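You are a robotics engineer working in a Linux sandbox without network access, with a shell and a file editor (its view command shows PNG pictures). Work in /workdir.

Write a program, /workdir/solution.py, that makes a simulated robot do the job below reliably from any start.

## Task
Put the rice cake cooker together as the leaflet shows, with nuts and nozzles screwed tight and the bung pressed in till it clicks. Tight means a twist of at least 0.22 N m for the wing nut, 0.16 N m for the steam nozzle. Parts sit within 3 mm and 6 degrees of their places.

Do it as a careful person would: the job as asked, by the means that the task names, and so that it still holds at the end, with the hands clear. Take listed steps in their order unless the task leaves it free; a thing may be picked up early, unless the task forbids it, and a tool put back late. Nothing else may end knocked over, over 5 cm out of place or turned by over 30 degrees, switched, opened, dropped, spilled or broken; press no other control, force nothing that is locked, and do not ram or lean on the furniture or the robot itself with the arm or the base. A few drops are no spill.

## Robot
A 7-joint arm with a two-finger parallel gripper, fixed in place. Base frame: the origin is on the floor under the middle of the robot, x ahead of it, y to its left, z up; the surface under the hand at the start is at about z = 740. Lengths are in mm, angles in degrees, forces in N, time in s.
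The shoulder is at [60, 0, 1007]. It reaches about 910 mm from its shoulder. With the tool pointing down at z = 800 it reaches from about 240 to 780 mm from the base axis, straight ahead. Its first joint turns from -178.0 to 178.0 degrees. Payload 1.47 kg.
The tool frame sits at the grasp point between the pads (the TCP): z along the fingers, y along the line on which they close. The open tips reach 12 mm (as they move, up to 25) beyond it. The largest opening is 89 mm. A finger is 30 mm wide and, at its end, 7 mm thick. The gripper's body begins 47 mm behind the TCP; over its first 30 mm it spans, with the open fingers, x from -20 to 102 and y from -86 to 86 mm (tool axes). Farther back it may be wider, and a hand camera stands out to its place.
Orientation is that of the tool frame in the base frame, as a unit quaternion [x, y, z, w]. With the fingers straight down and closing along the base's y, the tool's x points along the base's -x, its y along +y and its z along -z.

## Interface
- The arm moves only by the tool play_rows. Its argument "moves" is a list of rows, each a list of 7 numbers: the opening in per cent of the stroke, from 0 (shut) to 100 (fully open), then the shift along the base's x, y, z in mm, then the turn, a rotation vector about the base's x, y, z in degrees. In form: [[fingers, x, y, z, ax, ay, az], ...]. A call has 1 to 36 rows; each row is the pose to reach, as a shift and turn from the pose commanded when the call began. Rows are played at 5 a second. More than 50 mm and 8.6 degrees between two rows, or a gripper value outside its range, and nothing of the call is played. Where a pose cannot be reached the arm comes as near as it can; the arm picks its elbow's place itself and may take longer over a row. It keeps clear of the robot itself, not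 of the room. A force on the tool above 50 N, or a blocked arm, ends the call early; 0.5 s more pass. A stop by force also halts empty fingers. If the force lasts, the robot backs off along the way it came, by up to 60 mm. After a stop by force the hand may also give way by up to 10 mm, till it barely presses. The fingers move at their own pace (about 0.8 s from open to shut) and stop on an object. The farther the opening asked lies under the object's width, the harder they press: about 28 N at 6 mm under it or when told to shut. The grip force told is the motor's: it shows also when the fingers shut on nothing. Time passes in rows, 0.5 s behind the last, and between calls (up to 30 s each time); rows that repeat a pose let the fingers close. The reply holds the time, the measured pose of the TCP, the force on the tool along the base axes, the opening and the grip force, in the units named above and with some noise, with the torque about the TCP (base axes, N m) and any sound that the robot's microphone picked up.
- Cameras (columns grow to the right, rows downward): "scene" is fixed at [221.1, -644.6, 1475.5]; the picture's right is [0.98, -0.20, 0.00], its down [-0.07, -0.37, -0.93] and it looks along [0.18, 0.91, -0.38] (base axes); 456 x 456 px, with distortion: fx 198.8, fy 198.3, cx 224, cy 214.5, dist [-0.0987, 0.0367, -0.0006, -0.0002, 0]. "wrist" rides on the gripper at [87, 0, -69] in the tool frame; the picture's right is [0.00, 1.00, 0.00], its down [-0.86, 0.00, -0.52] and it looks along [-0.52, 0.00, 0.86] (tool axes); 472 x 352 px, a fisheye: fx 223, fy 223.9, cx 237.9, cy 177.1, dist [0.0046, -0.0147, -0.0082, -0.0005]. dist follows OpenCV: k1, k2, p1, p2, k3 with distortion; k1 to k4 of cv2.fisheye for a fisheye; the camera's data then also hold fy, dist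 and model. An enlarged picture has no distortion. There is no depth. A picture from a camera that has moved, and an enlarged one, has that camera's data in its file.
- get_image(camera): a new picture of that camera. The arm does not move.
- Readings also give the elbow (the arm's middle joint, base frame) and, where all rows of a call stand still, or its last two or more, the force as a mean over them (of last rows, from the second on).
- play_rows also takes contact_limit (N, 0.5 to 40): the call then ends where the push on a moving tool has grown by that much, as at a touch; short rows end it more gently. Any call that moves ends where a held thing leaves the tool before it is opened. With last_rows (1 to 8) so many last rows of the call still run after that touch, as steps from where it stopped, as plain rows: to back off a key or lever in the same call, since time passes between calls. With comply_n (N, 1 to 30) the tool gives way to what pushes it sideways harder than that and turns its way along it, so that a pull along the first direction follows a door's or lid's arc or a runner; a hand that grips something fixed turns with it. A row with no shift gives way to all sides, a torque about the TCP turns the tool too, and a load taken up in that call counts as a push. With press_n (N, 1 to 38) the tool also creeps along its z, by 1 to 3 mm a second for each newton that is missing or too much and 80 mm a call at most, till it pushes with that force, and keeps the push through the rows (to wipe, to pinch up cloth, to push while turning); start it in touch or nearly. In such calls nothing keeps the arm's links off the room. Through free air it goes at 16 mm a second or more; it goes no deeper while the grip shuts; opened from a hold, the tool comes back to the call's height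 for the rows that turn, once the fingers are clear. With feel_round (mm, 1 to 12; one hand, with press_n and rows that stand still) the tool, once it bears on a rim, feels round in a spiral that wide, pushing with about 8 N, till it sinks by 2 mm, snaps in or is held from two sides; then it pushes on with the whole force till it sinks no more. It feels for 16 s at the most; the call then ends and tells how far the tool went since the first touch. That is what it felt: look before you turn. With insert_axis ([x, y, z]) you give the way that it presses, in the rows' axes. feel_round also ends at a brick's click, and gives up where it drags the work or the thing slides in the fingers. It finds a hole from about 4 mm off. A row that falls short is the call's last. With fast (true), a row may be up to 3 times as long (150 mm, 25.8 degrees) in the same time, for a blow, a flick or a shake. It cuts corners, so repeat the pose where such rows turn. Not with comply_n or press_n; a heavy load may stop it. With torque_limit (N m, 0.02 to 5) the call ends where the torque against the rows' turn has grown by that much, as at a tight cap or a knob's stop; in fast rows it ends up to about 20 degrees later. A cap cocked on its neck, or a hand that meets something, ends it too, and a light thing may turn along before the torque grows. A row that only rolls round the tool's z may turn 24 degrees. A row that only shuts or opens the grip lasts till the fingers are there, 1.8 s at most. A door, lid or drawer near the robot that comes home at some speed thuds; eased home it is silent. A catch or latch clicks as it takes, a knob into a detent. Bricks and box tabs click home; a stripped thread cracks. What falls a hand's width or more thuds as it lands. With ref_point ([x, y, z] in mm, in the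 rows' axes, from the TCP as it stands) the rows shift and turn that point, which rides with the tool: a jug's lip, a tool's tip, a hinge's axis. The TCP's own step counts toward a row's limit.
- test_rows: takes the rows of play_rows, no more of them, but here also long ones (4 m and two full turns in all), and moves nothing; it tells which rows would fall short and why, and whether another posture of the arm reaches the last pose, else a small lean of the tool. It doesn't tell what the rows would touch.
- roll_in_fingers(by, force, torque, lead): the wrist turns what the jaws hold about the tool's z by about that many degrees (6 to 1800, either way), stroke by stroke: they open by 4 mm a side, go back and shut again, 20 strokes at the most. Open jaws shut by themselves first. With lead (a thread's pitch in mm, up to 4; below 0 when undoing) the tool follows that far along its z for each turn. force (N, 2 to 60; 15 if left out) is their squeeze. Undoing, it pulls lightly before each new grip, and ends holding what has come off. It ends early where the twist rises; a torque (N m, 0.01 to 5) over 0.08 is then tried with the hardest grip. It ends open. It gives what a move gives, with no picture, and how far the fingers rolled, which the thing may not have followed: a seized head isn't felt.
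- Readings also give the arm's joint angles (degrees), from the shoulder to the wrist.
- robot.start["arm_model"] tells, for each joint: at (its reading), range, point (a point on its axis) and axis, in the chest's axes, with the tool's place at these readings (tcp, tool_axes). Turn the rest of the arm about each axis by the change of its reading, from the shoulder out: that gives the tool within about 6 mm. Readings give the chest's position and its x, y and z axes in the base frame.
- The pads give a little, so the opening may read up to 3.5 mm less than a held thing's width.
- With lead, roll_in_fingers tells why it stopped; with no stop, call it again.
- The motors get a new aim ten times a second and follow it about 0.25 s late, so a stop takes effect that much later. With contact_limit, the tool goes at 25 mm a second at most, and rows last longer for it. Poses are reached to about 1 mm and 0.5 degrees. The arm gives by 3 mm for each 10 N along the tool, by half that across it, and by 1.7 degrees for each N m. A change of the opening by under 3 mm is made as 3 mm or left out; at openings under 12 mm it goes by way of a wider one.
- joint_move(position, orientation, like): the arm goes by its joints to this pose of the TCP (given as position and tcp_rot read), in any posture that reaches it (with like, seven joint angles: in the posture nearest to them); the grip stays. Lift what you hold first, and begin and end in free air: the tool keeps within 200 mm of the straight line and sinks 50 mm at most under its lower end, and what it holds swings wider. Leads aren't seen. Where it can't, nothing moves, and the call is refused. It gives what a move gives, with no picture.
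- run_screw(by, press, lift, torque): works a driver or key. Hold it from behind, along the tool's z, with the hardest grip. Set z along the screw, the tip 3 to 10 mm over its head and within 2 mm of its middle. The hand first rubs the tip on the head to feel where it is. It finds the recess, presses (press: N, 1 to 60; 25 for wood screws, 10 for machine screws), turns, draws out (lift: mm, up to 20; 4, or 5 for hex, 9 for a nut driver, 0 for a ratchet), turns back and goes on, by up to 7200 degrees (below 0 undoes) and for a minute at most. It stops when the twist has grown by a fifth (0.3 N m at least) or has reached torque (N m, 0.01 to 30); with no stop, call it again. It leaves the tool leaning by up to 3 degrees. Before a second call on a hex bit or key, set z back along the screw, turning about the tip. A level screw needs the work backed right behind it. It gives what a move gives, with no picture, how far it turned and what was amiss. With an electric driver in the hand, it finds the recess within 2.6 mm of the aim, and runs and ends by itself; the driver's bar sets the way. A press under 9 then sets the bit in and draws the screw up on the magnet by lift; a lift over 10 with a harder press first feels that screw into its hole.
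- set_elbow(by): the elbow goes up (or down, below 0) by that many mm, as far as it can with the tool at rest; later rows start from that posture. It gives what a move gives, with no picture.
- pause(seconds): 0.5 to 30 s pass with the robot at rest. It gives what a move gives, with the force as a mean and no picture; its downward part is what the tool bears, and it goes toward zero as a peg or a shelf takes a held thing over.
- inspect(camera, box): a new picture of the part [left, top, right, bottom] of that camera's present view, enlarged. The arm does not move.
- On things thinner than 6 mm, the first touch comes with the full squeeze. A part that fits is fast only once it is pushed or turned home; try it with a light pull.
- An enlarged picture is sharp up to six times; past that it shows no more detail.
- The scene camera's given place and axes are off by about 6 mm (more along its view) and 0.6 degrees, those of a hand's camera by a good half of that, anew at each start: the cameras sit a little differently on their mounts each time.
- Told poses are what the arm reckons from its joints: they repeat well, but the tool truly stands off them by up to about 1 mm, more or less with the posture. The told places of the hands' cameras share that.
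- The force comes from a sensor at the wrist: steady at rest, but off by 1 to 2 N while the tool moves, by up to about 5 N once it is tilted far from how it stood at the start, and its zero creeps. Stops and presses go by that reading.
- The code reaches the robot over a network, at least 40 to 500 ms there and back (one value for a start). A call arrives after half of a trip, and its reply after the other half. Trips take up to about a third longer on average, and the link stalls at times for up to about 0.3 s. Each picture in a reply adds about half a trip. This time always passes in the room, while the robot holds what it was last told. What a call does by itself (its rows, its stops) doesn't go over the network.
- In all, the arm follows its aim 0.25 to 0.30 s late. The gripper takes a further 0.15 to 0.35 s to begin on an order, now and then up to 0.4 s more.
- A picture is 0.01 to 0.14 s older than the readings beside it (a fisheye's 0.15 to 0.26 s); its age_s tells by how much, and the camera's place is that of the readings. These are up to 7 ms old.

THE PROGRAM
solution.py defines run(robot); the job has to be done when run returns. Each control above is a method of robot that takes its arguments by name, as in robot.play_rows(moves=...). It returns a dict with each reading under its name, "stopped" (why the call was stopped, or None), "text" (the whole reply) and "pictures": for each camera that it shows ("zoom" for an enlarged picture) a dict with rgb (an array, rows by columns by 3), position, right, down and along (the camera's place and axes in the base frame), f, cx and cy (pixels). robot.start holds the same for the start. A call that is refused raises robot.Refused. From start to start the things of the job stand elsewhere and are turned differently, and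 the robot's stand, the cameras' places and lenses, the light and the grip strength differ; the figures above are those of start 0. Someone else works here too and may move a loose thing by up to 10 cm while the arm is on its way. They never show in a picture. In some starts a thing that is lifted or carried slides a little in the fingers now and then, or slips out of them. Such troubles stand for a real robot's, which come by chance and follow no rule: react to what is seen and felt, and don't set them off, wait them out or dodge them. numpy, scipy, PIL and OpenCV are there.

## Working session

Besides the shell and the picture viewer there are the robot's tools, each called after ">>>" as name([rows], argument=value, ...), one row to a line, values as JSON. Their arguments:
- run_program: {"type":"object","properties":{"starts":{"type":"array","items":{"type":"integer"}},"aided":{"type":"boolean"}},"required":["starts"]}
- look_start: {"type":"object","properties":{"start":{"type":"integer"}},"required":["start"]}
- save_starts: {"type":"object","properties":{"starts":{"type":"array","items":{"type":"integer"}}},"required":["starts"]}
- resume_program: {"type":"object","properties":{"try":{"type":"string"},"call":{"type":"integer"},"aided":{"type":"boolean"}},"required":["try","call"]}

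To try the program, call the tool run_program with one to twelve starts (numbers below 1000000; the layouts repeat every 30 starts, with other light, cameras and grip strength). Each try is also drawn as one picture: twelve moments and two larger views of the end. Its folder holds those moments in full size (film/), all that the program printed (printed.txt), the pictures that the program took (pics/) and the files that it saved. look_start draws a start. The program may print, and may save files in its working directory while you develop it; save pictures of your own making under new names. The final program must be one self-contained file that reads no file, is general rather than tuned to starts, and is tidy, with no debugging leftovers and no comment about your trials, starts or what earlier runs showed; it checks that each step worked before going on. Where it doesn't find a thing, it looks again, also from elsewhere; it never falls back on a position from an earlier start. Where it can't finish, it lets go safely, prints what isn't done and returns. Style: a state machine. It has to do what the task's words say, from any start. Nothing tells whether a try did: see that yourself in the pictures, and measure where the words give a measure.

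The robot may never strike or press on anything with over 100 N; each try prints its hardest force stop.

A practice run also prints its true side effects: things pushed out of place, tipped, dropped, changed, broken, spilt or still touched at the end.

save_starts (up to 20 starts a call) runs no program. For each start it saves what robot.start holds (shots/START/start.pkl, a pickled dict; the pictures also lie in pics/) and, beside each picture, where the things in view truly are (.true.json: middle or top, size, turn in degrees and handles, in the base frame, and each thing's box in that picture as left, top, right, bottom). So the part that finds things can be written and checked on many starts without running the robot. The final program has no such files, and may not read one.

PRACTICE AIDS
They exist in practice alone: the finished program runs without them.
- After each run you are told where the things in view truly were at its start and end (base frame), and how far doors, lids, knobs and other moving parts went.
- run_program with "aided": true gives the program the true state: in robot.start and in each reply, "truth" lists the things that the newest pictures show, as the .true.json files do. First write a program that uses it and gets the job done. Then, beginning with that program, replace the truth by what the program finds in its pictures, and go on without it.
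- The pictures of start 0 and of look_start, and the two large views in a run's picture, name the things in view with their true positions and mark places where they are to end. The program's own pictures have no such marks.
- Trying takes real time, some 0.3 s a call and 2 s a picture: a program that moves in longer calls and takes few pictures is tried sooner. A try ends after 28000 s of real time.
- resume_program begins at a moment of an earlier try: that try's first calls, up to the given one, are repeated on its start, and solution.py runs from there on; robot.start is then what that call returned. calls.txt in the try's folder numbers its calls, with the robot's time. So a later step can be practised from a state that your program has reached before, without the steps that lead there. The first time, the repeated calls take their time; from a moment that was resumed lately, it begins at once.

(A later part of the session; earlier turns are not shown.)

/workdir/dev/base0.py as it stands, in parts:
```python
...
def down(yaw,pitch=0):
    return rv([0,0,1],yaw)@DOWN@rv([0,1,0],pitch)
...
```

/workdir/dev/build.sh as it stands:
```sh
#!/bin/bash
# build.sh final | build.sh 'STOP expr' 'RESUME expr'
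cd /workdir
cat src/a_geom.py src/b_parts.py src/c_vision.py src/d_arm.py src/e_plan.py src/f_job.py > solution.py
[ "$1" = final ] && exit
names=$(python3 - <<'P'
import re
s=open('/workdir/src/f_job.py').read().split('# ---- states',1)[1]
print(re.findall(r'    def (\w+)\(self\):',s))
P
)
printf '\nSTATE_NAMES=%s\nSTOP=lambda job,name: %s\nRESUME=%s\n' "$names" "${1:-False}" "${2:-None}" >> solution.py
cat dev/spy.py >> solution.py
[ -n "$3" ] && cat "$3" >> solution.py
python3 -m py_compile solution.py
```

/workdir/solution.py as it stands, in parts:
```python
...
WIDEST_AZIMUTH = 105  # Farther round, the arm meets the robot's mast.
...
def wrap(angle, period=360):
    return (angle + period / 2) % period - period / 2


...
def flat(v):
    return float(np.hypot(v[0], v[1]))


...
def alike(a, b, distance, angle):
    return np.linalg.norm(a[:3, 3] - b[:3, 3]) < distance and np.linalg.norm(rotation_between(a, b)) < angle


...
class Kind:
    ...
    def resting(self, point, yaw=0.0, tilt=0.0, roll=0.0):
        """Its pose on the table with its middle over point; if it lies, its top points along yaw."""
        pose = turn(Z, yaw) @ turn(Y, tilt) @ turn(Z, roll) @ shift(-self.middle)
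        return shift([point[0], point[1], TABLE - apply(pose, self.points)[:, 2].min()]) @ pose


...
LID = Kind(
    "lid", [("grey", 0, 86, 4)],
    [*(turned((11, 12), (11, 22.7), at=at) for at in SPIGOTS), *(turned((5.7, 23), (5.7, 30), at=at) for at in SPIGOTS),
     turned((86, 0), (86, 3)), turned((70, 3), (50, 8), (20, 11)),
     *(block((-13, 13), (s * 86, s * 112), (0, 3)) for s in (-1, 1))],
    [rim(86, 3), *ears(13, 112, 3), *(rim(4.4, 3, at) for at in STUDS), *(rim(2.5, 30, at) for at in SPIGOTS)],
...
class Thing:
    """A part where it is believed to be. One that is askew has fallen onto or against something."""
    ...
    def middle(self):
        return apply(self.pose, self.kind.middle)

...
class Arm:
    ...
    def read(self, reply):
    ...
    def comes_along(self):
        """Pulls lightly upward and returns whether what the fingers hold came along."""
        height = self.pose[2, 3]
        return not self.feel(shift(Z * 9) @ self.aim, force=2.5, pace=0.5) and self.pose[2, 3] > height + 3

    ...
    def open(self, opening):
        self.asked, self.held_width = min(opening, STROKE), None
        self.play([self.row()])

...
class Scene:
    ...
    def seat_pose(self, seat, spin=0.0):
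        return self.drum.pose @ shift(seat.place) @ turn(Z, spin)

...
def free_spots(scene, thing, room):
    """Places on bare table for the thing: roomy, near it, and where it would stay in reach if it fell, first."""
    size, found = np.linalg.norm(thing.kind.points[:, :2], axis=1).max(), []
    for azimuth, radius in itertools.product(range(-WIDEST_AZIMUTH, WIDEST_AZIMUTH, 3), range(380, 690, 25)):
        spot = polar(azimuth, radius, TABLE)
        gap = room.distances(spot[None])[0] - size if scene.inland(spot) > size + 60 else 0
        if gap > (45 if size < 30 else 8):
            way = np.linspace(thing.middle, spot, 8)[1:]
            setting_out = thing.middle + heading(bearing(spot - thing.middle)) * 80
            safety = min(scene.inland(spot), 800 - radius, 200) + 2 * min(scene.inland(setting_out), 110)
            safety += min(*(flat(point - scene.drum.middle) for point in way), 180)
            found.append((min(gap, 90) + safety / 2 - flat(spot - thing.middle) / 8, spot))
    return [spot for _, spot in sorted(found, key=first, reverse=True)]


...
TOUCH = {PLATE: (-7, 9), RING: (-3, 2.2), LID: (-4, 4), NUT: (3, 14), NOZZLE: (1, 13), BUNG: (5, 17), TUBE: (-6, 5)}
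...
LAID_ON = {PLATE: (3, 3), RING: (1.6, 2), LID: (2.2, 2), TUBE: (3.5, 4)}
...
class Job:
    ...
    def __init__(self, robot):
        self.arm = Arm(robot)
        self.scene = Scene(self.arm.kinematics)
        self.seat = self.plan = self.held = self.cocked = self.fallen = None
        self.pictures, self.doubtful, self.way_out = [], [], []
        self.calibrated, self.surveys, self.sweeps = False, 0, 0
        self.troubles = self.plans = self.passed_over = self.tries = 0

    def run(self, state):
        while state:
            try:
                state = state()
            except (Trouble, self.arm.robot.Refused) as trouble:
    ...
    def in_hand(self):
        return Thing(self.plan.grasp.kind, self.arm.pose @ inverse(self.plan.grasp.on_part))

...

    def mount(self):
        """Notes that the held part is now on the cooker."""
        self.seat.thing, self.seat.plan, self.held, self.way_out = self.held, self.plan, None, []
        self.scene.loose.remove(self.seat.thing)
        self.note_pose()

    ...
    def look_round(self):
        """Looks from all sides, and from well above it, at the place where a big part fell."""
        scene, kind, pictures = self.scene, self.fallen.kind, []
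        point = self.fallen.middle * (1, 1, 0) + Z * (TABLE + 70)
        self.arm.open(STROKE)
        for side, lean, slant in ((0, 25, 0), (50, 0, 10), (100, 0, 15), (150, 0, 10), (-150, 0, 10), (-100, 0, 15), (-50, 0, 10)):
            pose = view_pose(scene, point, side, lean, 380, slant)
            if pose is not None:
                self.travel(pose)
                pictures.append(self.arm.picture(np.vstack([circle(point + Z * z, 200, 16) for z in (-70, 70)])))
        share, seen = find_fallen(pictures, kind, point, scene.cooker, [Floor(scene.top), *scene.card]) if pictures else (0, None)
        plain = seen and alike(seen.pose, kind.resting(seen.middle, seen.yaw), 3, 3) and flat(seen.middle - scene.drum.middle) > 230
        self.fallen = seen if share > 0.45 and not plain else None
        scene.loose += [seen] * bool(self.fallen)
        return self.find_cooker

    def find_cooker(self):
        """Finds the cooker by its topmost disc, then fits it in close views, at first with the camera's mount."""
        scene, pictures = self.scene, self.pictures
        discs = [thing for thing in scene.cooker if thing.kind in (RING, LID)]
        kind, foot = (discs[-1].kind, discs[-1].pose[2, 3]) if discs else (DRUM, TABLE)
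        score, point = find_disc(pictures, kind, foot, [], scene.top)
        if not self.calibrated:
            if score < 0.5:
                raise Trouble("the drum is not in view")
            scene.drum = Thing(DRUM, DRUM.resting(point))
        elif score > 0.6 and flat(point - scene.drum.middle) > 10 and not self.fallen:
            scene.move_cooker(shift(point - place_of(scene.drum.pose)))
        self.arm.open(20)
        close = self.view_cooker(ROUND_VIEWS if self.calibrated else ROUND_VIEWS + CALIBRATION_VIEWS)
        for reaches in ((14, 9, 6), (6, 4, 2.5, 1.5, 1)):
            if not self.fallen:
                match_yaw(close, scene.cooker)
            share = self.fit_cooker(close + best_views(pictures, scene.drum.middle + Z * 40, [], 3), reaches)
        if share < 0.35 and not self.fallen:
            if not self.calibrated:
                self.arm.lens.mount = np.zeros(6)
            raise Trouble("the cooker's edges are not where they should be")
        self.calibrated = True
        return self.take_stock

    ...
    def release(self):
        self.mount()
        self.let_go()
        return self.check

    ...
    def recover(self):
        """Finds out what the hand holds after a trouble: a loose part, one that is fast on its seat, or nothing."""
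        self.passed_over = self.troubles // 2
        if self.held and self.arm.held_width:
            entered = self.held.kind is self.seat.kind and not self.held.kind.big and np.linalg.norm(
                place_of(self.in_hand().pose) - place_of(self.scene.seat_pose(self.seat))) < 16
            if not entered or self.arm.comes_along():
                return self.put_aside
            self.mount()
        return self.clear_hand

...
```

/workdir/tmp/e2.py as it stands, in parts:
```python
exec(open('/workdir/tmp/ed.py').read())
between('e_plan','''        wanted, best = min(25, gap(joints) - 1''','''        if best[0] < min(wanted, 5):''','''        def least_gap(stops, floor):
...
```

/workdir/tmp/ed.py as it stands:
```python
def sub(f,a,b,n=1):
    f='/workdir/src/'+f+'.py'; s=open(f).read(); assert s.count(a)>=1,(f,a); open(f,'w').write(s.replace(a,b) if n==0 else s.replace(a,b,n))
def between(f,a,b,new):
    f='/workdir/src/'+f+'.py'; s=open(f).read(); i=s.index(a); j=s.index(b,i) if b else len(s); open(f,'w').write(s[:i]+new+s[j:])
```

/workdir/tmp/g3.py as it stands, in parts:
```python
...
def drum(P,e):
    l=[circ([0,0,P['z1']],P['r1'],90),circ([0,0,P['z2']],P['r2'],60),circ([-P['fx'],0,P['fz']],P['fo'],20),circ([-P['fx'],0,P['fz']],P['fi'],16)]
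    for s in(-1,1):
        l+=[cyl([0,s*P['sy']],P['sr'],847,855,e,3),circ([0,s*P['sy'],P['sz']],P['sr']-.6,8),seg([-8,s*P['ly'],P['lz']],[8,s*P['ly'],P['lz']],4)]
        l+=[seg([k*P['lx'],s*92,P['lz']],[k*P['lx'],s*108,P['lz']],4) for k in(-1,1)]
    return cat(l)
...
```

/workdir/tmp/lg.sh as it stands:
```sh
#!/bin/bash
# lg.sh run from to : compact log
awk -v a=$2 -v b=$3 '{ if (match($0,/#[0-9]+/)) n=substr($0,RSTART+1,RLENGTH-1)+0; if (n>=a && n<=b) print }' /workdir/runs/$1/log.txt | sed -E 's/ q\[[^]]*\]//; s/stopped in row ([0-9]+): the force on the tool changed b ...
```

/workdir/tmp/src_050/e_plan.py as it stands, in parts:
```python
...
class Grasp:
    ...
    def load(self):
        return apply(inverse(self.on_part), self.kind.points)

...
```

```bash
cd /workdir; cat > tmp/e.py <<'E'
exec(open('/workdir/tmp/ed.py').read())
sub('e_plan','itertools.product(range(-WIDEST_AZIMUTH, WIDEST_AZIMUTH, 3), range(380, 690, 25))','itertools.product(range(-87, 88, 3), range(380, 690, 25))')
between('f_job','        plain = seen and alike','    def find_cooker(self):','''        self.fallen = None
        if share > 0.45 and self.has_entered(seen):
            self.seat.thing, self.seat.plan = Thing(kind, scene.seat_pose(self.seat, self.plan.spin)), self.plan
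        elif share > 0.45 and not (alike(seen.pose, kind.resting(seen.middle, seen.yaw), 3, 3) and flat(seen.middle - scene.drum.middle) > 230):
            self.fallen = seen
            scene.loose.append(seen)
        return self.find_cooker

''')
sub('f_job','''    def mount(self):''','''    def has_entered(self, thing):
        """Whether the part is on the seat that it was meant for, if not all the way down."""
        if thing.kind is not self.seat.kind or self.plan.spin is None:
            return False
        seated = Thing(thing.kind, self.scene.seat_pose(self.seat, self.plan.spin))
        turned = abs(wrap(thing.yaw - seated.yaw, 180)) if thing.kind is LID else 0
        return flat(thing.middle - seated.middle) < 6 and thing.middle[2] - seated.middle[2] < TOUCH[thing.kind][1] + 5 and max(thing.tilt, turned) < 6

    def mount(self):''')
between('f_job','            entered = self.held.kind is self.seat.kind','            self.mount()\n        return self.clear_hand','''            if self.held.kind in LAID_ON or not self.has_entered(self.in_hand()) or self.arm.comes_along():
                return self.put_aside
''')
E
python3 tmp/e.py; dev/build.sh "job.troubles>=4 or name=='start_thread'" "('052_start130', 147)"; grep -n "def has_entered" -A8 solution.py
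```

```text
1731:    def has_entered(self, thing):
1732-        """Whether the part is on the seat that it was meant for, if not all the way down."""
1733-        if thing.kind is not self.seat.kind or self.plan.spin is None:
1734-            return False
1735-        seated = Thing(thing.kind, self.scene.seat_pose(self.seat, self.plan.spin))
1736-        turned = abs(wrap(thing.yaw - seated.yaw, 180)) if thing.kind is LID else 0
1737-        return flat(thing.middle - seated.middle) < 6 and thing.middle[2] - seated.middle[2] < TOUCH[thing.kind][1] + 5 and max(thing.tilt, turned) < 6
1738-
1739-    def mount(self):
```

```bash
cd /workdir; cat > tmp/e.py <<'E'
exec(open('/workdir/tmp/ed.py').read())
between('f_job','''        if thing.kind is not self.seat.kind or self.plan.spin is None:''','    def mount(self):','''        if self.plan is None or self.plan.spin is None or not thing.kind is self.plan.thing.kind is self.seat.kind:
            return False
        seated = Thing(thing.kind, self.scene.seat_pose(self.seat, self.plan.spin))
        offset, turned = thing.middle - seated.middle, abs(wrap(thing.yaw - seated.yaw, 180)) * (thing.kind is LID)
        return flat(offset) < 6 and offset[2] < TOUCH[thing.kind][1] + 5 and max(thing.tilt, turned) < 6

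''')
E
python3 tmp/e.py; dev/build.sh "job.troubles>=4 or name=='run_nut'" "('052_start130', 147)"
```

```text
(no output)
```

>>> resume_program(try="052_start130", call=147, aided=true)

```text
start 130: the program ran to its end; ended at 672 s after 202 calls; force stops 0; side effects: bumbong nut1 is still touched; picture: runs/053_start130/film.png
truly, at the start (base frame, mm): cooker drum middle [449.0, 440.0, 800.0], turned -134.0 degrees; splash plate middle [706.0, 323.0, 786.0], turned 67.0 degrees; sealing ring middle [496.0, 133.0, 744.0], turned 129.0 degrees; cooker lid middle [287.0, 715.0, 755.0], turned -22.0 degrees; bamboo tube middle [254.0, 494.0, 795.0], turned -84.0 degrees; bamboo tube middle [82.0, 589.0, 795.0], turned -72.0 degrees; bamboo tube middle [154.0, 592.0, 795.0], turned -129.0 degrees; wing nut middle [120.0, 512.0, 748.0], turned 42.0 degrees; wing nut middle [650.0, 163.0, 748.0], turned 43.0 degrees; steam nozzle middle [205.0, 358.0, 751.0], turned -151.0 degrees; steam nozzle middle [157.0, 442.0, 751.0], turned 98.0 degrees; steam nozzle middle [328.0, 240.0, 751.0], turned -166.0 degrees; filler bung middle [723.0, 110.0, 755.0], turned 67.0 degrees
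truly, at the end (base frame, mm): cooker drum middle [449.0, 440.0, 800.0], turned -134.0 degrees; sealing ring middle [446.0, 437.0, 844.0], turned -145.0 degrees; cooker lid middle [446.0, 438.0, 863.0], turned 46.0 degrees; bamboo tube middle [254.0, 494.0, 795.0], turned -84.0 degrees; bamboo tube middle [82.0, 589.0, 795.0], turned -72.0 degrees; bamboo tube middle [154.0, 592.0, 795.0], turned -129.0 degrees; wing nut middle [375.0, 507.0, 869.0], turned 148.0 degrees; steam nozzle middle [205.0, 358.0, 751.0], turned -151.0 degrees; steam nozzle middle [157.0, 442.0, 751.0], turned 98.0 degrees; steam nozzle middle [328.0, 240.0, 751.0], turned -166.0 degrees; filler bung middle [723.0, 110.0, 755.0], turned 67.0 degrees
Trouble in carry: the part slipped out of the fingers
```

```bash
cd /workdir; grep -E '^==|^!!|SEATED|FALLEN|HELD|FOOT|Error|line' runs/053_start130/log.txt | cut -c1-170
```

```text
== #147 t0 survey seat sealing ring 
== #164 t304.4 look_round seat sealing ring 
    FALLEN #186 sealing ring 7pic 0.85 at [444.0, 438.0, 843.0] err[-1.7, 0.8, -1.0] yaw tilt 0/0
== #186 t340.5 find_cooker seat sealing ring 
== #199 t365.3 take_stock seat sealing ring 
== #199 t365.3 look_closer seat sealing ring 
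== #199 t365.3 choose seat sealing ring 
== #199 t365.3 check seat sealing ring 
    SEATED #206 sealing ring 0.95 off [-0.4, 0.0, -0.1] tilt 0.1 nominal err[-1.1, 0.9, 0.0] yaw tilt 0/0
== #206 t387.4 choose seat sealing ring 
== #206 t387.4 pick seat lid lid tilt 0 at [284.0, 714.0, 755.0] r748 lean 12 seat
== #217 t405.8 carry seat lid 
== #218 t410.7 insert seat lid 
    HELD #220 lid share 0.86 slid [-0.2, -0.2, -0.7] [0.1, -0.3, 0.0] before err[-0.8, 0.9, -0.2] yaw-0.1 tilt 0/0 after err[-0.9, 0.4, 0.5] yaw-0.1 tilt 0/0
    FOOT #223 lid 1.1
== #223 t420.1 release seat lid 
== #225 t423.0 check seat lid 
    SEATED #232 lid 0.84 off [0.0, 0.1, 0.8] tilt 0.2 nominal err[-0.9, 0.8, 0.0] yaw-0.4 tilt 0/0
== #232 t431.4 choose seat lid 
== #232 t431.4 pick seat wing nut wing nut tilt 90 at [118.0, 512.0, 748.0] r515 lean 0 to [550.0, 250.0, 740.0]
== #247 t459.3 transfer seat wing nut 
== #253 t478.6 choose seat wing nut 
== #253 t478.6 pick seat wing nut wing nut tilt 0 at [550.0, 250.0, 751.0] r550 lean 0 seat
== #266 t501.3 carry seat wing nut 
!! TROUBLE carry the part slipped out of the fingers
== #267 t503.7 recover seat wing nut 
== #267 t503.7 clear_hand seat wing nut 
== #269 t506.8 survey seat wing nut 
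== #289 t535.3 find_cooker seat wing nut 
== #303 t562.7 take_stock seat wing nut 
== #303 t562.7 look_closer seat wing nut 
== #303 t562.7 choose seat wing nut 
== #303 t562.7 pick seat wing nut wing nut tilt 90 at [650.0, 163.0, 748.0] r612 lean 0 to [615.0, 149.0, 740.0]
== #316 t604.1 transfer seat wing nut 
== #321 t615.9 choose seat wing nut 
== #321 t615.9 pick seat wing nut wing nut tilt 0 at [615.0, 149.0, 751.0] r575 lean 0 seat
== #327 t623.2 choose seat wing nut 
== #327 t623.2 pick seat wing nut wing nut tilt 0 at [609.0, 143.0, 751.0] r567 lean 0 seat
== #338 t645.8 carry seat wing nut 
== #343 t656.5 insert seat wing nut 
    FOOT #346 wing nut 6.4
== #346 t664.3 start_thread seat wing nut 
== #349 t671.5 run_nut seat wing nut 
```

```bash
cd /workdir; grep LOOSE runs/053_start130/log.txt | cut -c1-330; tmp/lg.sh 053_start130 262 269 200; python3 - <<'E'
import pickle
d=pickle.load(open('/workdir/runs/053_start130/log.pkl','rb'))
for n,(nm,kw,r) in enumerate(d['log'],1+d['n0']):
    if nm=='inspect' and 267<n<304: print(n,[u['centre'] for u in r.get('truth',[]) if 'nut' in u['name']])
E
```

```text
    LOOSE #199 lid[284.0, 714.0]t0 tube[253.0, 492.0]t0 tube[151.0, 592.0]t0 tube[80.0, 589.0]t0 zzle[156.0, 442.0]t102 zzle[203.0, 357.0]t102 zzle[326.0, 240.0]t102 bung[722.0, 111.0]t0  nut[118.0, 512.0]t90  nut[649.0, 164.0]t90 | doubt
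    LOOSE #303 tube[254.0, 494.0]t0 tube[152.0, 592.0]t0 tube[80.0, 589.0]t0 zzle[156.0, 441.0]t102 zzle[326.0, 240.0]t102 zzle[203.0, 357.0]t102 bung[723.0, 111.0]t0  nut[650.0, 163.0]t90  nut[601.0, 273.0]t119 | doubt
 REC #262 wing nut 0.80 moved [0.1,-0.3,0] 0 err[-0.4,0.6,0.2] yaw1.9 tilt 0/0
 #263 t495.8 play 1 [27,0.1,-0.3,0,0,0,0.4] p[547.2,248,795.6] w24.3 F[0.1,0,-0.3] M0.0 
 #264 t498.1 play 7 [27,0,0,-18.4,0,0,0] {cl3} p[547.2,247.4,776.7] w24.3 F[0.2,0,-0.5] M-0.01 
 #265 t500.0 play 2 [0,0,0,0,0,0,0] p[547.2,247.4,776.8] w3.8 F[0.03,-0.04,-0.45] M0.0 
 #266 t501.3 play 2 [0,0,0,32,0,0,0] p[547,247.1,809] w3.8 F[-0.1,-0.1,-1] M0.0 
== #266 t501.3 carry seat wing nut 
 #267 t503.7 play 20 [0,-73.2,155.8,134.6,0,0.2,115.4] p[543.6,259.1,902.2] w0.0 F[0.1,0,-0.5] M-0.02 stopped in row 5: the held thing left the tool 
!! TROUBLE carry the part slipped out of the fingers
== #267 t503.7 recover seat wing nut 
== #267 t503.7 clear_hand seat wing nut 
 #268 t505.4 play 1 [27,0,0,0,0,0,0] p[543.6,259.1,902.2] w24.0 F[-0.02,0.02,-0.41] M-0.01 
 #269 t506.8 play 3 [27,0,0,70,0,0,0] p[542.9,258.6,972.2] w24.0 F[-0.3,-0.3,-0.6] M-0.02 
== #269 t506.8 survey seat wing nut 
273 [[602.0, 271.0, 747.0], [650.0, 163.0, 748.0]]
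276 [[602.0, 271.0, 747.0], [650.0, 163.0, 748.0]]
279 [[602.0, 271.0, 747.0], [650.0, 163.0, 748.0]]
282 [[602.0, 271.0, 747.0], [650.0, 163.0, 748.0]]
286 [[602.0, 271.0, 747.0], [650.0, 163.0, 748.0]]
289 [[602.0, 271.0, 747.0], [650.0, 163.0, 748.0]]
294 [[602.0, 271.0, 747.0], [650.0, 163.0, 748.0]]
297 [[602.0, 271.0, 747.0], [650.0, 163.0, 748.0]]
300 [[602.0, 271.0, 747.0], [650.0, 163.0, 748.0]]
303 [[602.0, 271.0, 747.0], [650.0, 163.0, 748.0]]
```

```bash
cd /workdir; dev/build.sh final; python3 -m py_compile solution.py; cp solution.py tmp/final_054.py
```

```text
(no output)
```

>>> run_program(starts=[138,139,150,151,152,153,154,155,156,157,158,159])

```text
start 138: the program ran to its end; ended at 1866 s after 881 calls; force stops 1, the hardest at 50 N; side effects: none; picture: runs/054_start138/film.png
truly, at the start (base frame, mm): cooker drum middle [435.0, 59.0, 800.0], turned -99.0 degrees; splash plate middle [571.0, -217.0, 786.0], turned 152.0 degrees; sealing ring middle [355.0, -195.0, 744.0], turned -90.0 degrees; cooker lid middle [567.0, 372.0, 755.0], turned 62.0 degrees; bamboo tube middle [359.0, 353.0, 795.0], turned 68.0 degrees; bamboo tube middle [375.0, 473.0, 795.0], turned 157.0 degrees; bamboo tube middle [266.0, 443.0, 795.0], turned -176.0 degrees; wing nut middle [265.0, 100.0, 748.0], turned 86.0 degrees; wing nut middle [270.0, 10.0, 748.0], turned 19.0 degrees; steam nozzle middle [373.0, 256.0, 751.0], turned 1.0 degrees; steam nozzle middle [270.0, 272.0, 751.0], turned -124.0 degrees; steam nozzle middle [403.0, -321.0, 751.0], turned 70.0 degrees; filler bung middle [604.0, -347.0, 755.0], turned 155.0 degrees
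truly, at the end (base frame, mm): cooker drum middle [468.0, 9.0, 800.0], turned -108.0 degrees; sealing ring middle [467.0, 8.0, 844.0], turned -57.0 degrees; cooker lid middle [468.0, 7.0, 863.0], turned 72.0 degrees; bamboo tube middle [452.0, -41.0, 940.0], turned 91.0 degrees; bamboo tube middle [484.0, 54.0, 940.0], turned 173.0 degrees; bamboo tube middle [468.0, 7.0, 940.0], turned -169.0 degrees; wing nut middle [563.0, -24.0, 863.0], turned 121.0 degrees; wing nut middle [372.0, 37.0, 863.0], turned -28.0 degrees; steam nozzle middle [483.0, 54.0, 891.0], turned -133.0 degrees; steam nozzle middle [452.0, -41.0, 891.0], turned -79.0 degrees; steam nozzle middle [468.0, 7.0, 891.0], turned -86.0 degrees; filler bung middle [502.0, 113.0, 843.0], turned -86.0 degrees; cooker leaflet middle [777.0, -222.0, 873.0], turned -88.0 degrees
Trouble in pick: the steam nozzle is not where it was
The cooker is together.

start 139: the program ran to its end; ended at 1458 s after 686 calls; force stops 0; side effects: none; picture: runs/054_start139/film.png
truly, at the start (base frame, mm): cooker drum middle [403.0, 476.0, 800.0], turned -45.0 degrees; splash plate middle [613.0, 381.0, 786.0], turned 55.0 degrees; sealing ring middle [534.0, 156.0, 744.0], turned 90.0 degrees; cooker lid middle [286.0, 810.0, 755.0], turned 133.0 degrees; bamboo tube middle [77.0, 524.0, 795.0], turned -141.0 degrees; bamboo tube middle [228.0, 568.0, 795.0], turned -12.0 degrees; bamboo tube middle [159.0, 711.0, 795.0], turned -169.0 degrees; wing nut middle [311.0, 222.0, 748.0], turned 126.0 degrees; wing nut middle [183.0, 630.0, 748.0], turned 122.0 degrees; steam nozzle middle [92.0, 609.0, 751.0], turned 148.0 degrees; steam nozzle middle [313.0, 358.0, 751.0], turned -17.0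 degrees; steam nozzle middle [339.0, 306.0, 751.0], turned -48.0 degrees; filler bung middle [687.0, 268.0, 755.0], turned -84.0 degrees
truly, at the end (base frame, mm): cooker drum middle [402.0, 476.0, 800.0], turned -54.0 degrees; sealing ring middle [405.0, 473.0, 844.0], turned 117.0 degrees; cooker lid middle [405.0, 474.0, 863.0], turned 126.0 degrees; bamboo tube middle [375.0, 514.0, 940.0], turned -103.0 degrees; bamboo tube middle [405.0, 474.0, 940.0], turned 41.0 degrees; bamboo tube middle [435.0, 433.0, 940.0], turned -125.0 degrees; wing nut middle [323.0, 415.0, 863.0], turned -154.0 degrees; wing nut middle [485.0, 533.0, 863.0], turned 1.0 degrees; steam nozzle middle [375.0, 514.0, 891.0], turned -17.0 degrees; steam nozzle middle [434.0, 433.0, 891.0], turned -26.0 degrees; steam nozzle middle [405.0, 474.0, 891.0], turned -38.0 degrees; filler bung middle [338.0, 565.0, 843.0], turned 19.0 degrees
The cooker is together.

start 150: the program ran to its end; ended at 2435 s after 1179 calls; force stops 0; side effects: none; picture: runs/054_start150/film.png
truly, at the start (base frame, mm): cooker drum middle [530.0, 440.0, 800.0], turned -41.0 degrees; splash plate middle [775.0, 261.0, 786.0], turned 54.0 degrees; sealing ring middle [655.0, 77.0, 744.0], turned 140.0 degrees; cooker lid middle [397.0, 722.0, 755.0], turned -58.0 degrees; bamboo tube middle [135.0, 515.0, 795.0], turned -98.0 degrees; bamboo tube middle [260.0, 526.0, 795.0], turned -170.0 degrees; bamboo tube middle [98.0, 600.0, 795.0], turned -29.0 degrees; wing nut middle [292.0, 427.0, 748.0], turned -16.0 degrees; steam nozzle middle [453.0, 283.0, 751.0], turned -125.0 degrees; steam nozzle middle [390.0, 335.0, 751.0], turned 158.0 degrees; steam nozzle middle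 [339.0, 382.0, 751.0], turned -58.0 degrees; filler bung middle [605.0, 266.0, 755.0], turned 169.0 degrees
truly, at the end (base frame, mm): cooker drum middle [506.0, 391.0, 800.0], turned -47.0 degrees; sealing ring middle [507.0, 388.0, 844.0], turned 170.0 degrees; cooker lid middle [508.0, 388.0, 863.0], turned -47.0 degrees; bamboo tube middle [473.0, 426.0, 940.0], turned -47.0 degrees; bamboo tube middle [508.0, 388.0, 940.0], turned 73.0 degrees; bamboo tube middle [542.0, 351.0, 940.0], turned -155.0 degrees; wing nut middle [581.0, 457.0, 863.0], turned 155.0 degrees; wing nut middle [435.0, 320.0, 863.0], turned 23.0 degrees; steam nozzle middle [542.0, 352.0, 891.0], turned -109.0 degrees; steam nozzle middle [474.0, 425.0, 891.0], turned -11.0 degrees; steam nozzle middle [508.0, 388.0, 891.0], turned -45.0 degrees; filler bung middle [431.0, 470.0, 843.0], turned -6.0 degrees
Trouble in carry: the part slipped out of the fingers
Trouble in transfer: the part slipped out of the fingers
Trouble in carry: the part slipped out of the fingers
Trouble in carry: the part slipped out of the fingers
Trouble in check: the cooker's edges are not where they should be
Trouble in carry: the part slipped out of the fingers
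The cooker is together.

start 151: the program ran to its end; ended at 1507 s after 667 calls; force stops 0; side effects: none; picture: runs/054_start151/film.png
truly, at the start (base frame, mm): cooker drum middle [507.0, 46.0, 800.0], turned -95.0 degrees; splash plate middle [595.0, -190.0, 786.0], turned -93.0 degrees; sealing ring middle [400.0, -257.0, 744.0], turned 17.0 degrees; cooker lid middle [589.0, 364.0, 755.0], turned -95.0 degrees; bamboo tube middle [319.0, 434.0, 795.0], turned 19.0 degrees; bamboo tube middle [410.0, 418.0, 795.0], turned -5.0 degrees; bamboo tube middle [329.0, 354.0, 795.0], turned 97.0 degrees; wing nut middle [421.0, 234.0, 748.0], turned -140.0 degrees; wing nut middle [337.0, 48.0, 748.0], turned -11.0 degrees; steam nozzle middle [349.0, 139.0, 751.0], turned 160.0 degrees; steam nozzle middle [291.0, 122.0, 751.0], turned 116.0 degrees; steam nozzle middle [317.0, -66.0, 751.0], turned 40.0 degrees; filler bung middle [541.0, -343.0, 755.0], turned -85.0 degrees
truly, at the end (base frame, mm): cooker drum middle [504.0, 49.0, 800.0], turned -96.0 degrees; sealing ring middle [502.0, 47.0, 844.0], turned 58.0 degrees; cooker lid middle [503.0, 46.0, 863.0], turned -96.0 degrees; bamboo tube middle [503.0, 46.0, 940.0], turned 44.0 degrees; bamboo tube middle [497.0, -4.0, 940.0], turned 29.0 degrees; bamboo tube middle [507.0, 95.0, 940.0], turned 128.0 degrees; wing nut middle [404.0, 56.0, 863.0], turned 167.0 degrees; wing nut middle [603.0, 35.0, 863.0], turned 141.0 degrees; steam nozzle middle [497.0, -4.0, 891.0], turned -97.0 degrees; steam nozzle middle [508.0, 96.0, 891.0], turned -92.0 degrees; steam nozzle middle [503.0, 46.0, 891.0], turned -77.0 degrees; filler bung middle [515.0, 157.0, 843.0], turned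 31.0 degrees; cooker leaflet middle [813.0, -156.0, 873.0], turned -86.0 degrees
The cooker is together.

start 152: the program ran to its end; ended at 1517 s after 637 calls; force stops 0; side effects: none; picture: runs/054_start152/film.png
truly, at the start (base frame, mm): cooker drum middle [345.0, 490.0, 800.0], turned -45.0 degrees; splash plate middle [585.0, 391.0, 786.0], turned 48.0 degrees; sealing ring middle [430.0, 255.0, 744.0], turned 43.0 degrees; cooker lid middle [287.0, 792.0, 755.0], turned -33.0 degrees; bamboo tube middle [-17.0, 715.0, 795.0], turned 25.0 degrees; bamboo tube middle [149.0, 625.0, 795.0], turned 151.0 degrees; bamboo tube middle [76.0, 673.0, 795.0], turned -30.0 degrees; wing nut middle [100.0, 508.0, 748.0], turned -151.0 degrees; wing nut middle [612.0, 188.0, 748.0], turned -151.0 degrees; steam nozzle middle [283.0, 314.0, 751.0], turned -99.0 degrees; steam nozzle middle [84.0, 583.0, 751.0], turned -39.0 degrees; steam nozzle middle [158.0, 463.0, 751.0], turned -94.0 degrees; filler bung middle [720.0, 275.0, 755.0], turned -79.0 degrees
truly, at the end (base frame, mm): cooker drum middle [339.0, 486.0, 800.0], turned -57.0 degrees; sealing ring middle [340.0, 483.0, 844.0], turned 55.0 degrees; cooker lid middle [340.0, 483.0, 863.0], turned -57.0 degrees; bamboo tube middle [367.0, 441.0, 940.0], turned 51.0 degrees; bamboo tube middle [313.0, 525.0, 940.0], turned -167.0 degrees; bamboo tube middle [340.0, 483.0, 940.0], turned -11.0 degrees; wing nut middle [425.0, 537.0, 863.0], turned -175.0 degrees; wing nut middle [256.0, 429.0, 863.0], turned 29.0 degrees; steam nozzle middle [340.0, 483.0, 891.0], turned -33.0 degrees; steam nozzle middle [367.0, 441.0, 891.0], turned -70.0 degrees; steam nozzle middle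 [312.0, 525.0, 891.0], turned -7.0 degrees; filler bung middle [280.0, 578.0, 843.0], turned 21.0 degrees
The cooker is together.

start 153: the program ran to its end; ended at 1360 s after 609 calls; force stops 0; side effects: none; picture: runs/054_start153/film.png
truly, at the start (base frame, mm): cooker drum middle [461.0, 392.0, 800.0], turned -47.0 degrees; splash plate middle [671.0, 296.0, 786.0], turned -49.0 degrees; sealing ring middle [566.0, 148.0, 744.0], turned -45.0 degrees; cooker lid middle [324.0, 653.0, 755.0], turned -108.0 degrees; bamboo tube middle [109.0, 523.0, 795.0], turned -153.0 degrees; bamboo tube middle [175.0, 394.0, 795.0], turned -147.0 degrees; bamboo tube middle [229.0, 498.0, 795.0], turned 1.0 degrees; wing nut middle [263.0, 422.0, 748.0], turned 32.0 degrees; wing nut middle [399.0, 203.0, 751.0], turned -10.0 degrees; steam nozzle middle [340.0, 259.0, 751.0], turned 159.0 degrees; steam nozzle middle [301.0, 330.0, 751.0], turned -117.0 degrees; steam nozzle middle [483.0, 67.0, 751.0], turned 21.0 degrees; filler bung middle [702.0, 94.0, 755.0], turned -54.0 degrees
truly, at the end (base frame, mm): cooker drum middle [453.0, 402.0, 800.0], turned -57.0 degrees; sealing ring middle [455.0, 400.0, 844.0], turned -27.0 degrees; cooker lid middle [455.0, 400.0, 863.0], turned -57.0 degrees; bamboo tube middle [428.0, 441.0, 940.0], turned -114.0 degrees; bamboo tube middle [482.0, 358.0, 940.0], turned -98.0 degrees; bamboo tube middle [455.0, 400.0, 940.0], turned 52.0 degrees; wing nut middle [538.0, 454.0, 863.0], turned 168.0 degrees; wing nut middle [371.0, 345.0, 863.0], turned 13.0 degrees; steam nozzle middle [427.0, 441.0, 891.0], turned -53.0 degrees; steam nozzle middle [482.0, 358.0, 891.0], turned -85.0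 degrees; steam nozzle middle [455.0, 400.0, 891.0], turned -42.0 degrees; filler bung middle [393.0, 493.0, 843.0], turned 62.0 degrees; cooker leaflet middle [840.0, 477.0, 873.0], turned -55.0 degrees
The cooker is together.

start 154: the program ran to its end; ended at 1785 s after 840 calls; force stops 0; side effects: none; picture: runs/054_start154/film.png
truly, at the start (base frame, mm): cooker drum middle [470.0, 123.0, 800.0], turned -179.0 degrees; splash plate middle [550.0, -78.0, 786.0], turned -92.0 degrees; sealing ring middle [348.0, -211.0, 744.0], turned -162.0 degrees; cooker lid middle [530.0, 502.0, 755.0], turned 143.0 degrees; bamboo tube middle [425.0, 279.0, 795.0], turned 65.0 degrees; bamboo tube middle [299.0, 456.0, 795.0], turned -99.0 degrees; bamboo tube middle [288.0, 523.0, 795.0], turned 119.0 degrees; wing nut middle [349.0, -50.0, 748.0], turned -114.0 degrees; wing nut middle [292.0, -6.0, 748.0], turned -28.0 degrees; steam nozzle middle [267.0, 323.0, 751.0], turned 160.0 degrees; steam nozzle middle [336.0, 369.0, 751.0], turned 30.0 degrees; steam nozzle middle [506.0, 296.0, 751.0], turned -44.0 degrees; filler bung middle [495.0, -240.0, 755.0], turned -137.0 degrees
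truly, at the end (base frame, mm): cooker drum middle [472.0, 126.0, 800.0], turned 175.0 degrees; sealing ring middle [469.0, 127.0, 844.0], turned -85.0 degrees; cooker lid middle [469.0, 127.0, 863.0], turned -5.0 degrees; bamboo tube middle [518.0, 123.0, 940.0], turned -49.0 degrees; bamboo tube middle [468.0, 128.0, 940.0], turned -167.0 degrees; bamboo tube middle [418.0, 132.0, 940.0], turned -26.0 degrees; wing nut middle [478.0, 226.0, 863.0], turned -3.0 degrees; wing nut middle [460.0, 27.0, 863.0], turned -46.0 degrees; steam nozzle middle [469.0, 127.0, 891.0], turned -56.0 degrees; steam nozzle middle [518.0, 123.0, 891.0], turned -89.0 degrees; steam nozzle middle [419.0, 131.0, 891.0], turned 86.0 degrees; filler bung middle [581.0, 117.0, 843.0], turned -112.0 degrees; cooker leaflet middle [756.0, -128.0, 873.0], turned -82.0 degrees
Trouble in transfer: the part slipped out of the fingers
Trouble in transfer: the part slipped out of the fingers
Trouble in carry: the part slipped out of the fingers
The cooker is together.

start 155: the program ran to its end; ended at 1441 s after 680 calls; force stops 0; side effects: none; picture: runs/054_start155/film.png
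truly, at the start (base frame, mm): cooker drum middle [332.0, 412.0, 800.0], turned -45.0 degrees; splash plate middle [567.0, 323.0, 786.0], turned -38.0 degrees; sealing ring middle [444.0, 162.0, 744.0], turned -34.0 degrees; cooker lid middle [227.0, 692.0, 755.0], turned -28.0 degrees; bamboo tube middle [411.0, 566.0, 795.0], turned -137.0 degrees; bamboo tube middle [134.0, 372.0, 795.0], turned 56.0 degrees; bamboo tube middle [88.0, 536.0, 795.0], turned 168.0 degrees; wing nut middle [25.0, 580.0, 748.0], turned -65.0 degrees; wing nut middle [286.0, 219.0, 748.0], turned -13.0 degrees; steam nozzle middle [113.0, 475.0, 751.0], turned -172.0 degrees; steam nozzle middle [204.0, 320.0, 751.0], turned -81.0 degrees; steam nozzle middle [151.0, 516.0, 751.0], turned -167.0 degrees; filler bung middle [677.0, 181.0, 755.0], turned -92.0 degrees; cooker leaflet middle [732.0, 445.0, 873.0], turned -40.0 degrees
truly, at the end (base frame, mm): cooker drum middle [327.0, 410.0, 800.0], turned -59.0 degrees; sealing ring middle [329.0, 408.0, 844.0], turned -15.0 degrees; cooker lid middle [329.0, 407.0, 863.0], turned -59.0 degrees; bamboo tube middle [303.0, 450.0, 940.0], turned -74.0 degrees; bamboo tube middle [329.0, 407.0, 940.0], turned 69.0 degrees; bamboo tube middle [355.0, 364.0, 940.0], turned -158.0 degrees; wing nut middle [243.0, 356.0, 863.0], turned -158.0 degrees; wing nut middle [414.0, 460.0, 863.0], turned 178.0 degrees; steam nozzle middle [354.0, 364.0, 891.0], turned -52.0 degrees; steam nozzle middle [329.0, 407.0, 891.0], turned -27.0 degrees; steam nozzle middle [303.0, 450.0, 891.0], turned -64.0 degrees; filler bung middle [271.0, 504.0, 843.0], turned 12.0 degrees; cooker leaflet middle [732.0, 445.0, 873.0], turned -40.0 degrees
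The cooker is together.

start 156: the program ran to its end; ended at 1530 s after 661 calls; force stops 0; side effects: none; picture: runs/054_start156/film.png
truly, at the start (base frame, mm): cooker drum middle [404.0, 479.0, 800.0], turned -138.0 degrees; splash plate middle [577.0, 325.0, 786.0], turned -134.0 degrees; sealing ring middle [460.0, 184.0, 744.0], turned -45.0 degrees; cooker lid middle [205.0, 749.0, 755.0], turned 168.0 degrees; bamboo tube middle [104.0, 444.0, 795.0], turned 62.0 degrees; bamboo tube middle [93.0, 606.0, 795.0], turned -141.0 degrees; bamboo tube middle [98.0, 536.0, 795.0], turned 15.0 degrees; wing nut middle [21.0, 495.0, 748.0], turned 98.0 degrees; wing nut middle [717.0, 170.0, 748.0], turned -27.0 degrees; steam nozzle middle [218.0, 409.0, 751.0], turned 177.0 degrees; steam nozzle middle [184.0, 503.0, 751.0], turned -30.0 degrees; steam nozzle middle [319.0, 224.0, 751.0], turned -43.0 degrees; filler bung middle [646.0, 155.0, 755.0], turned -138.0 degrees
truly, at the end (base frame, mm): cooker drum middle [403.0, 483.0, 800.0], turned -153.0 degrees; sealing ring middle [400.0, 481.0, 844.0], turned -1.0 degrees; cooker lid middle [401.0, 482.0, 863.0], turned 27.0 degrees; bamboo tube middle [445.0, 505.0, 940.0], turned 5.0 degrees; bamboo tube middle [401.0, 481.0, 940.0], turned 159.0 degrees; bamboo tube middle [356.0, 459.0, 940.0], turned -44.0 degrees; wing nut middle [446.0, 392.0, 863.0], turned 169.0 degrees; wing nut middle [355.0, 571.0, 863.0], turned 24.0 degrees; steam nozzle middle [401.0, 482.0, 891.0], turned -27.0 degrees; steam nozzle middle [356.0, 459.0, 891.0], turned -32.0 degrees; steam nozzle middle [445.0, 505.0, 891.0], turned -37.0 degrees; filler bung middle [500.0, 532.0, 843.0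], turned -126.0 degrees
The cooker is together.

start 157: the program ran to its end; ended at 1809 s after 739 calls; force stops 0; side effects: none; picture: runs/054_start157/film.png
truly, at the start (base frame, mm): cooker drum middle [340.0, -348.0, 800.0], turned -134.0 degrees; splash plate middle [236.0, -583.0, 786.0], turned -132.0 degrees; sealing ring middle [66.0, -465.0, 744.0], turned -156.0 degrees; cooker lid middle [663.0, -279.0, 755.0], turned 141.0 degrees; bamboo tube middle [532.0, -82.0, 795.0], turned -41.0 degrees; bamboo tube middle [497.0, 15.0, 795.0], turned -76.0 degrees; bamboo tube middle [550.0, -163.0, 795.0], turned 87.0 degrees; wing nut middle [397.0, -156.0, 748.0], turned 148.0 degrees; wing nut middle [319.0, -161.0, 748.0], turned -143.0 degrees; steam nozzle middle [444.0, -477.0, 751.0], turned 156.0 degrees; steam nozzle middle [463.0, -180.0, 751.0], turned -159.0 degrees; steam nozzle middle [455.0, -105.0, 751.0], turned 70.0 degrees; filler bung middle [215.0, -740.0, 755.0], turned -68.0 degrees
truly, at the end (base frame, mm): cooker drum middle [346.0, -340.0, 800.0], turned -146.0 degrees; sealing ring middle [344.0, -341.0, 844.0], turned -130.0 degrees; cooker lid middle [345.0, -341.0, 863.0], turned 34.0 degrees; bamboo tube middle [386.0, -313.0, 940.0], turned 1.0 degrees; bamboo tube middle [304.0, -369.0, 940.0], turned 137.0 degrees; bamboo tube middle [345.0, -341.0, 940.0], turned 154.0 degrees; wing nut middle [400.0, -424.0, 863.0], turned -100.0 degrees; wing nut middle [288.0, -259.0, 863.0], turned -90.0 degrees; steam nozzle middle [304.0, -369.0, 891.0], turned -92.0 degrees; steam nozzle middle [345.0, -341.0, 891.0], turned 150.0 degrees; steam nozzle middle [386.0, -313.0, 891.0], turned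 -78.0 degrees; filler bung middle [437.0, -278.0, 843.0], turned 44.0 degrees
Trouble in transfer: there is no free way for the arm
The cooker is together.

start 158: the program ran to its end; ended at 1568 s after 652 calls; force stops 0; side effects: none; picture: runs/054_start158/film.png
truly, at the start (base frame, mm): cooker drum middle [426.0, 399.0, 800.0], turned -55.0 degrees; splash plate middle [619.0, 277.0, 786.0], turned 135.0 degrees; sealing ring middle [606.0, 24.0, 744.0], turned 28.0 degrees; cooker lid middle [296.0, 692.0, 755.0], turned -147.0 degrees; bamboo tube middle [153.0, 440.0, 795.0], turned 142.0 degrees; bamboo tube middle [24.0, 555.0, 795.0], turned 58.0 degrees; bamboo tube middle [117.0, 601.0, 795.0], turned 122.0 degrees; wing nut middle [42.0, 473.0, 748.0], turned 151.0 degrees; wing nut middle [407.0, 170.0, 751.0], turned 18.0 degrees; steam nozzle middle [285.0, 286.0, 751.0], turned -78.0 degrees; steam nozzle middle [186.0, 494.0, 751.0], turned 23.0 degrees; steam nozzle middle [187.0, 351.0, 751.0], turned -163.0 degrees; filler bung middle [535.0, 157.0, 755.0], turned -53.0 degrees
truly, at the end (base frame, mm): cooker drum middle [424.0, 399.0, 800.0], turned -63.0 degrees; cooker lid middle [426.0, 396.0, 863.0], turned -64.0 degrees; bamboo tube middle [426.0, 397.0, 940.0], turned 180.0 degrees; bamboo tube middle [448.0, 351.0, 940.0], turned 80.0 degrees; bamboo tube middle [404.0, 441.0, 940.0], turned 153.0 degrees; wing nut middle [515.0, 442.0, 863.0], turned -38.0 degrees; wing nut middle [336.0, 352.0, 863.0], turned -155.0 degrees; steam nozzle middle [448.0, 352.0, 891.0], turned -115.0 degrees; steam nozzle middle [403.0, 441.0, 891.0], turned -22.0 degrees; steam nozzle middle [426.0, 396.0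, 891.0], turned -133.0 degrees; filler bung middle [376.0, 497.0, 843.0], turned 45.0 degrees
The cooker is together.

start 159: the program ran to its end; ended at 1503 s after 654 calls; force stops 0; side effects: none; picture: runs/054_start159/film.png
truly, at the start (base frame, mm): cooker drum middle [310.0, 464.0, 800.0], turned 137.0 degrees; splash plate middle [566.0, 395.0, 786.0], turned -43.0 degrees; sealing ring middle [455.0, 228.0, 744.0], turned -150.0 degrees; cooker lid middle [173.0, 779.0, 755.0], turned -148.0 degrees; bamboo tube middle [-68.0, 685.0, 795.0], turned 36.0 degrees; bamboo tube middle [26.0, 611.0, 795.0], turned -99.0 degrees; bamboo tube middle [180.0, 567.0, 795.0], turned -138.0 degrees; wing nut middle [26.0, 528.0, 748.0], turned -9.0 degrees; wing nut middle [120.0, 601.0, 748.0], turned 13.0 degrees; steam nozzle middle [53.0, 456.0, 751.0], turned 167.0 degrees; steam nozzle middle [193.0, 351.0, 751.0], turned 80.0 degrees; steam nozzle middle [122.0, 406.0, 751.0], turned 91.0 degrees; filler bung middle [622.0, 173.0, 755.0], turned -96.0 degrees
truly, at the end (base frame, mm): cooker drum middle [310.0, 462.0, 800.0], turned 131.0 degrees; sealing ring middle [307.0, 464.0, 844.0], turned -124.0 degrees; cooker lid middle [307.0, 464.0, 863.0], turned 131.0 degrees; bamboo tube middle [275.0, 502.0, 940.0], turned 66.0 degrees; bamboo tube middle [308.0, 464.0, 940.0], turned -61.0 degrees; bamboo tube middle [340.0, 427.0, 940.0], turned -145.0 degrees; wing nut middle [383.0, 530.0, 863.0], turned -147.0 degrees; wing nut middle [232.0, 398.0, 863.0], turned 17.0 degrees; steam nozzle middle [307.0, 464.0, 891.0], turned -25.0 degrees; steam nozzle middle [274.0, 502.0, 891.0], turned 27.0 degrees; steam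 nozzle middle [340.0, 427.0, 891.0], turned -34.0 degrees; filler bung middle [381.0, 380.0, 844.0], turned 19.0 degrees
The cooker is together.
```

```bash
cd /workdir; ls runs/054_start138; head -3 runs/054_start138/calls.txt | cut -c1-250; grep -n -iE "stop|limit at" runs/054_start138/calls.txt | grep -viE "changed by as much|torque|twist" | cut -c1-260 | head
```

```text
calls.txt
film
film.png
pics
printed.txt
solution.py
1 0.9 s play_rows
2 4.2 s joint_move
3 5.4 s pause
```

```bash
cd /workdir; cut -d' ' -f4- runs/054_start138/calls.txt | sort | uniq -c | sort -rn | head; ls runs/054_start138/pics | head -8; ls runs/054_start138/pics | wc -l; cat runs/054_start138/pics/$(ls runs/054_start138/pics | grep json | sed -n 5p) | head -c 600
```

```text
    413 play_rows
    153 pause
    153 inspect
    151 joint_move
      6 roll_in_fingers
      5 set_elbow
000_scene.json
000_scene.png
000_wrist.json
000_wrist.png
005_zoom.json
005_zoom.png
008_zoom.json
008_zoom.png
310
{"position": [484.2, 298.7, 1230.2], "right": [0.5746, -0.8185, 0.0015], "down": [-0.8184, -0.5746, 0.0034], "along": [-0.0019, -0.0032, -1.0], "f": 210.7, "cx": 241.1, "cy": 281.7, "age_s": 0.225}
```

View /workdir/runs/054_start138/film.png

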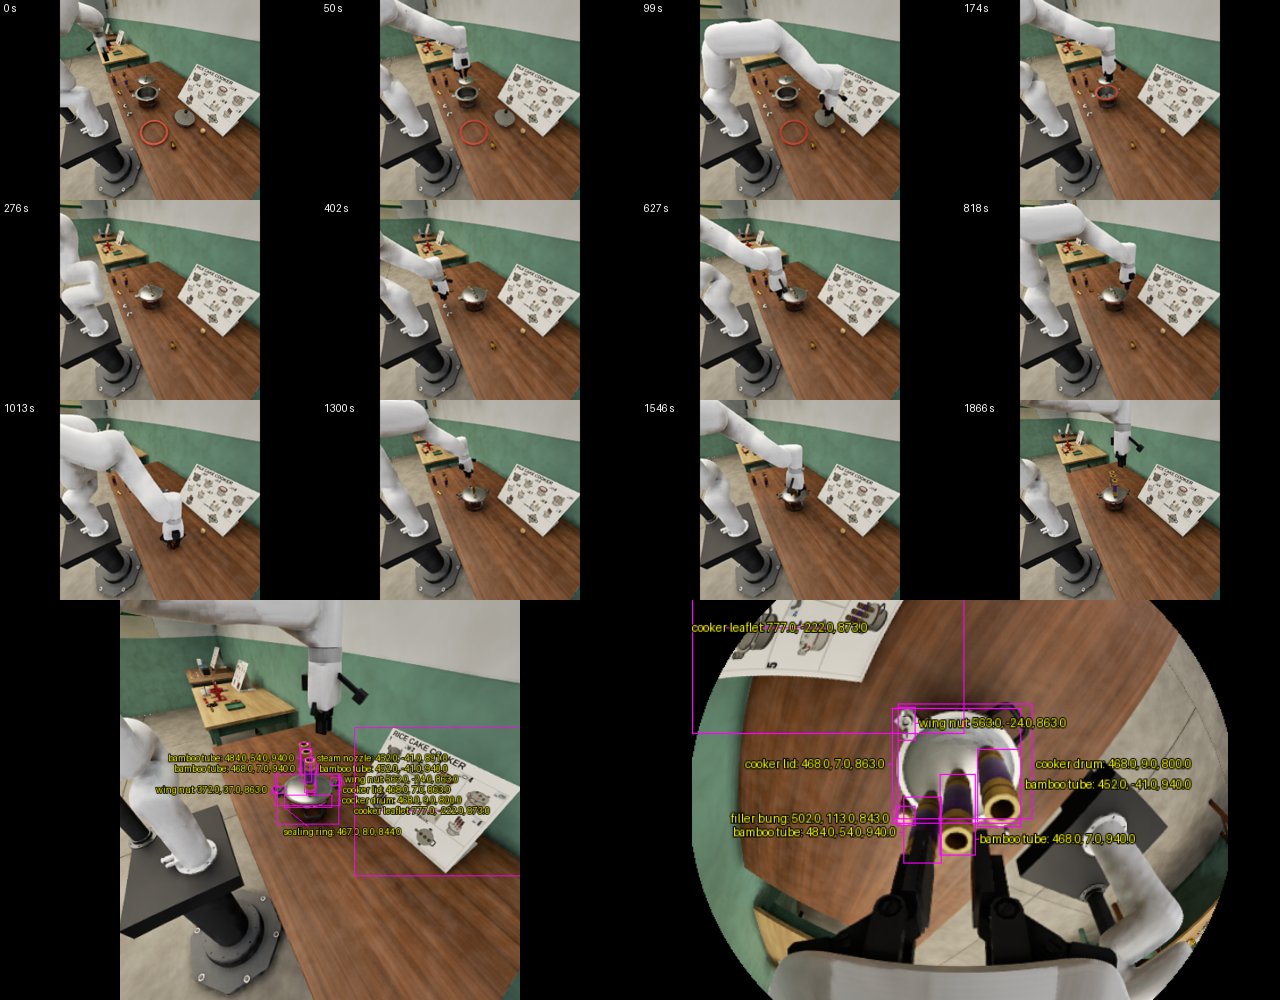

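```bash
cd /workdir; dev/build.sh False None
```

```text
(no output)
```

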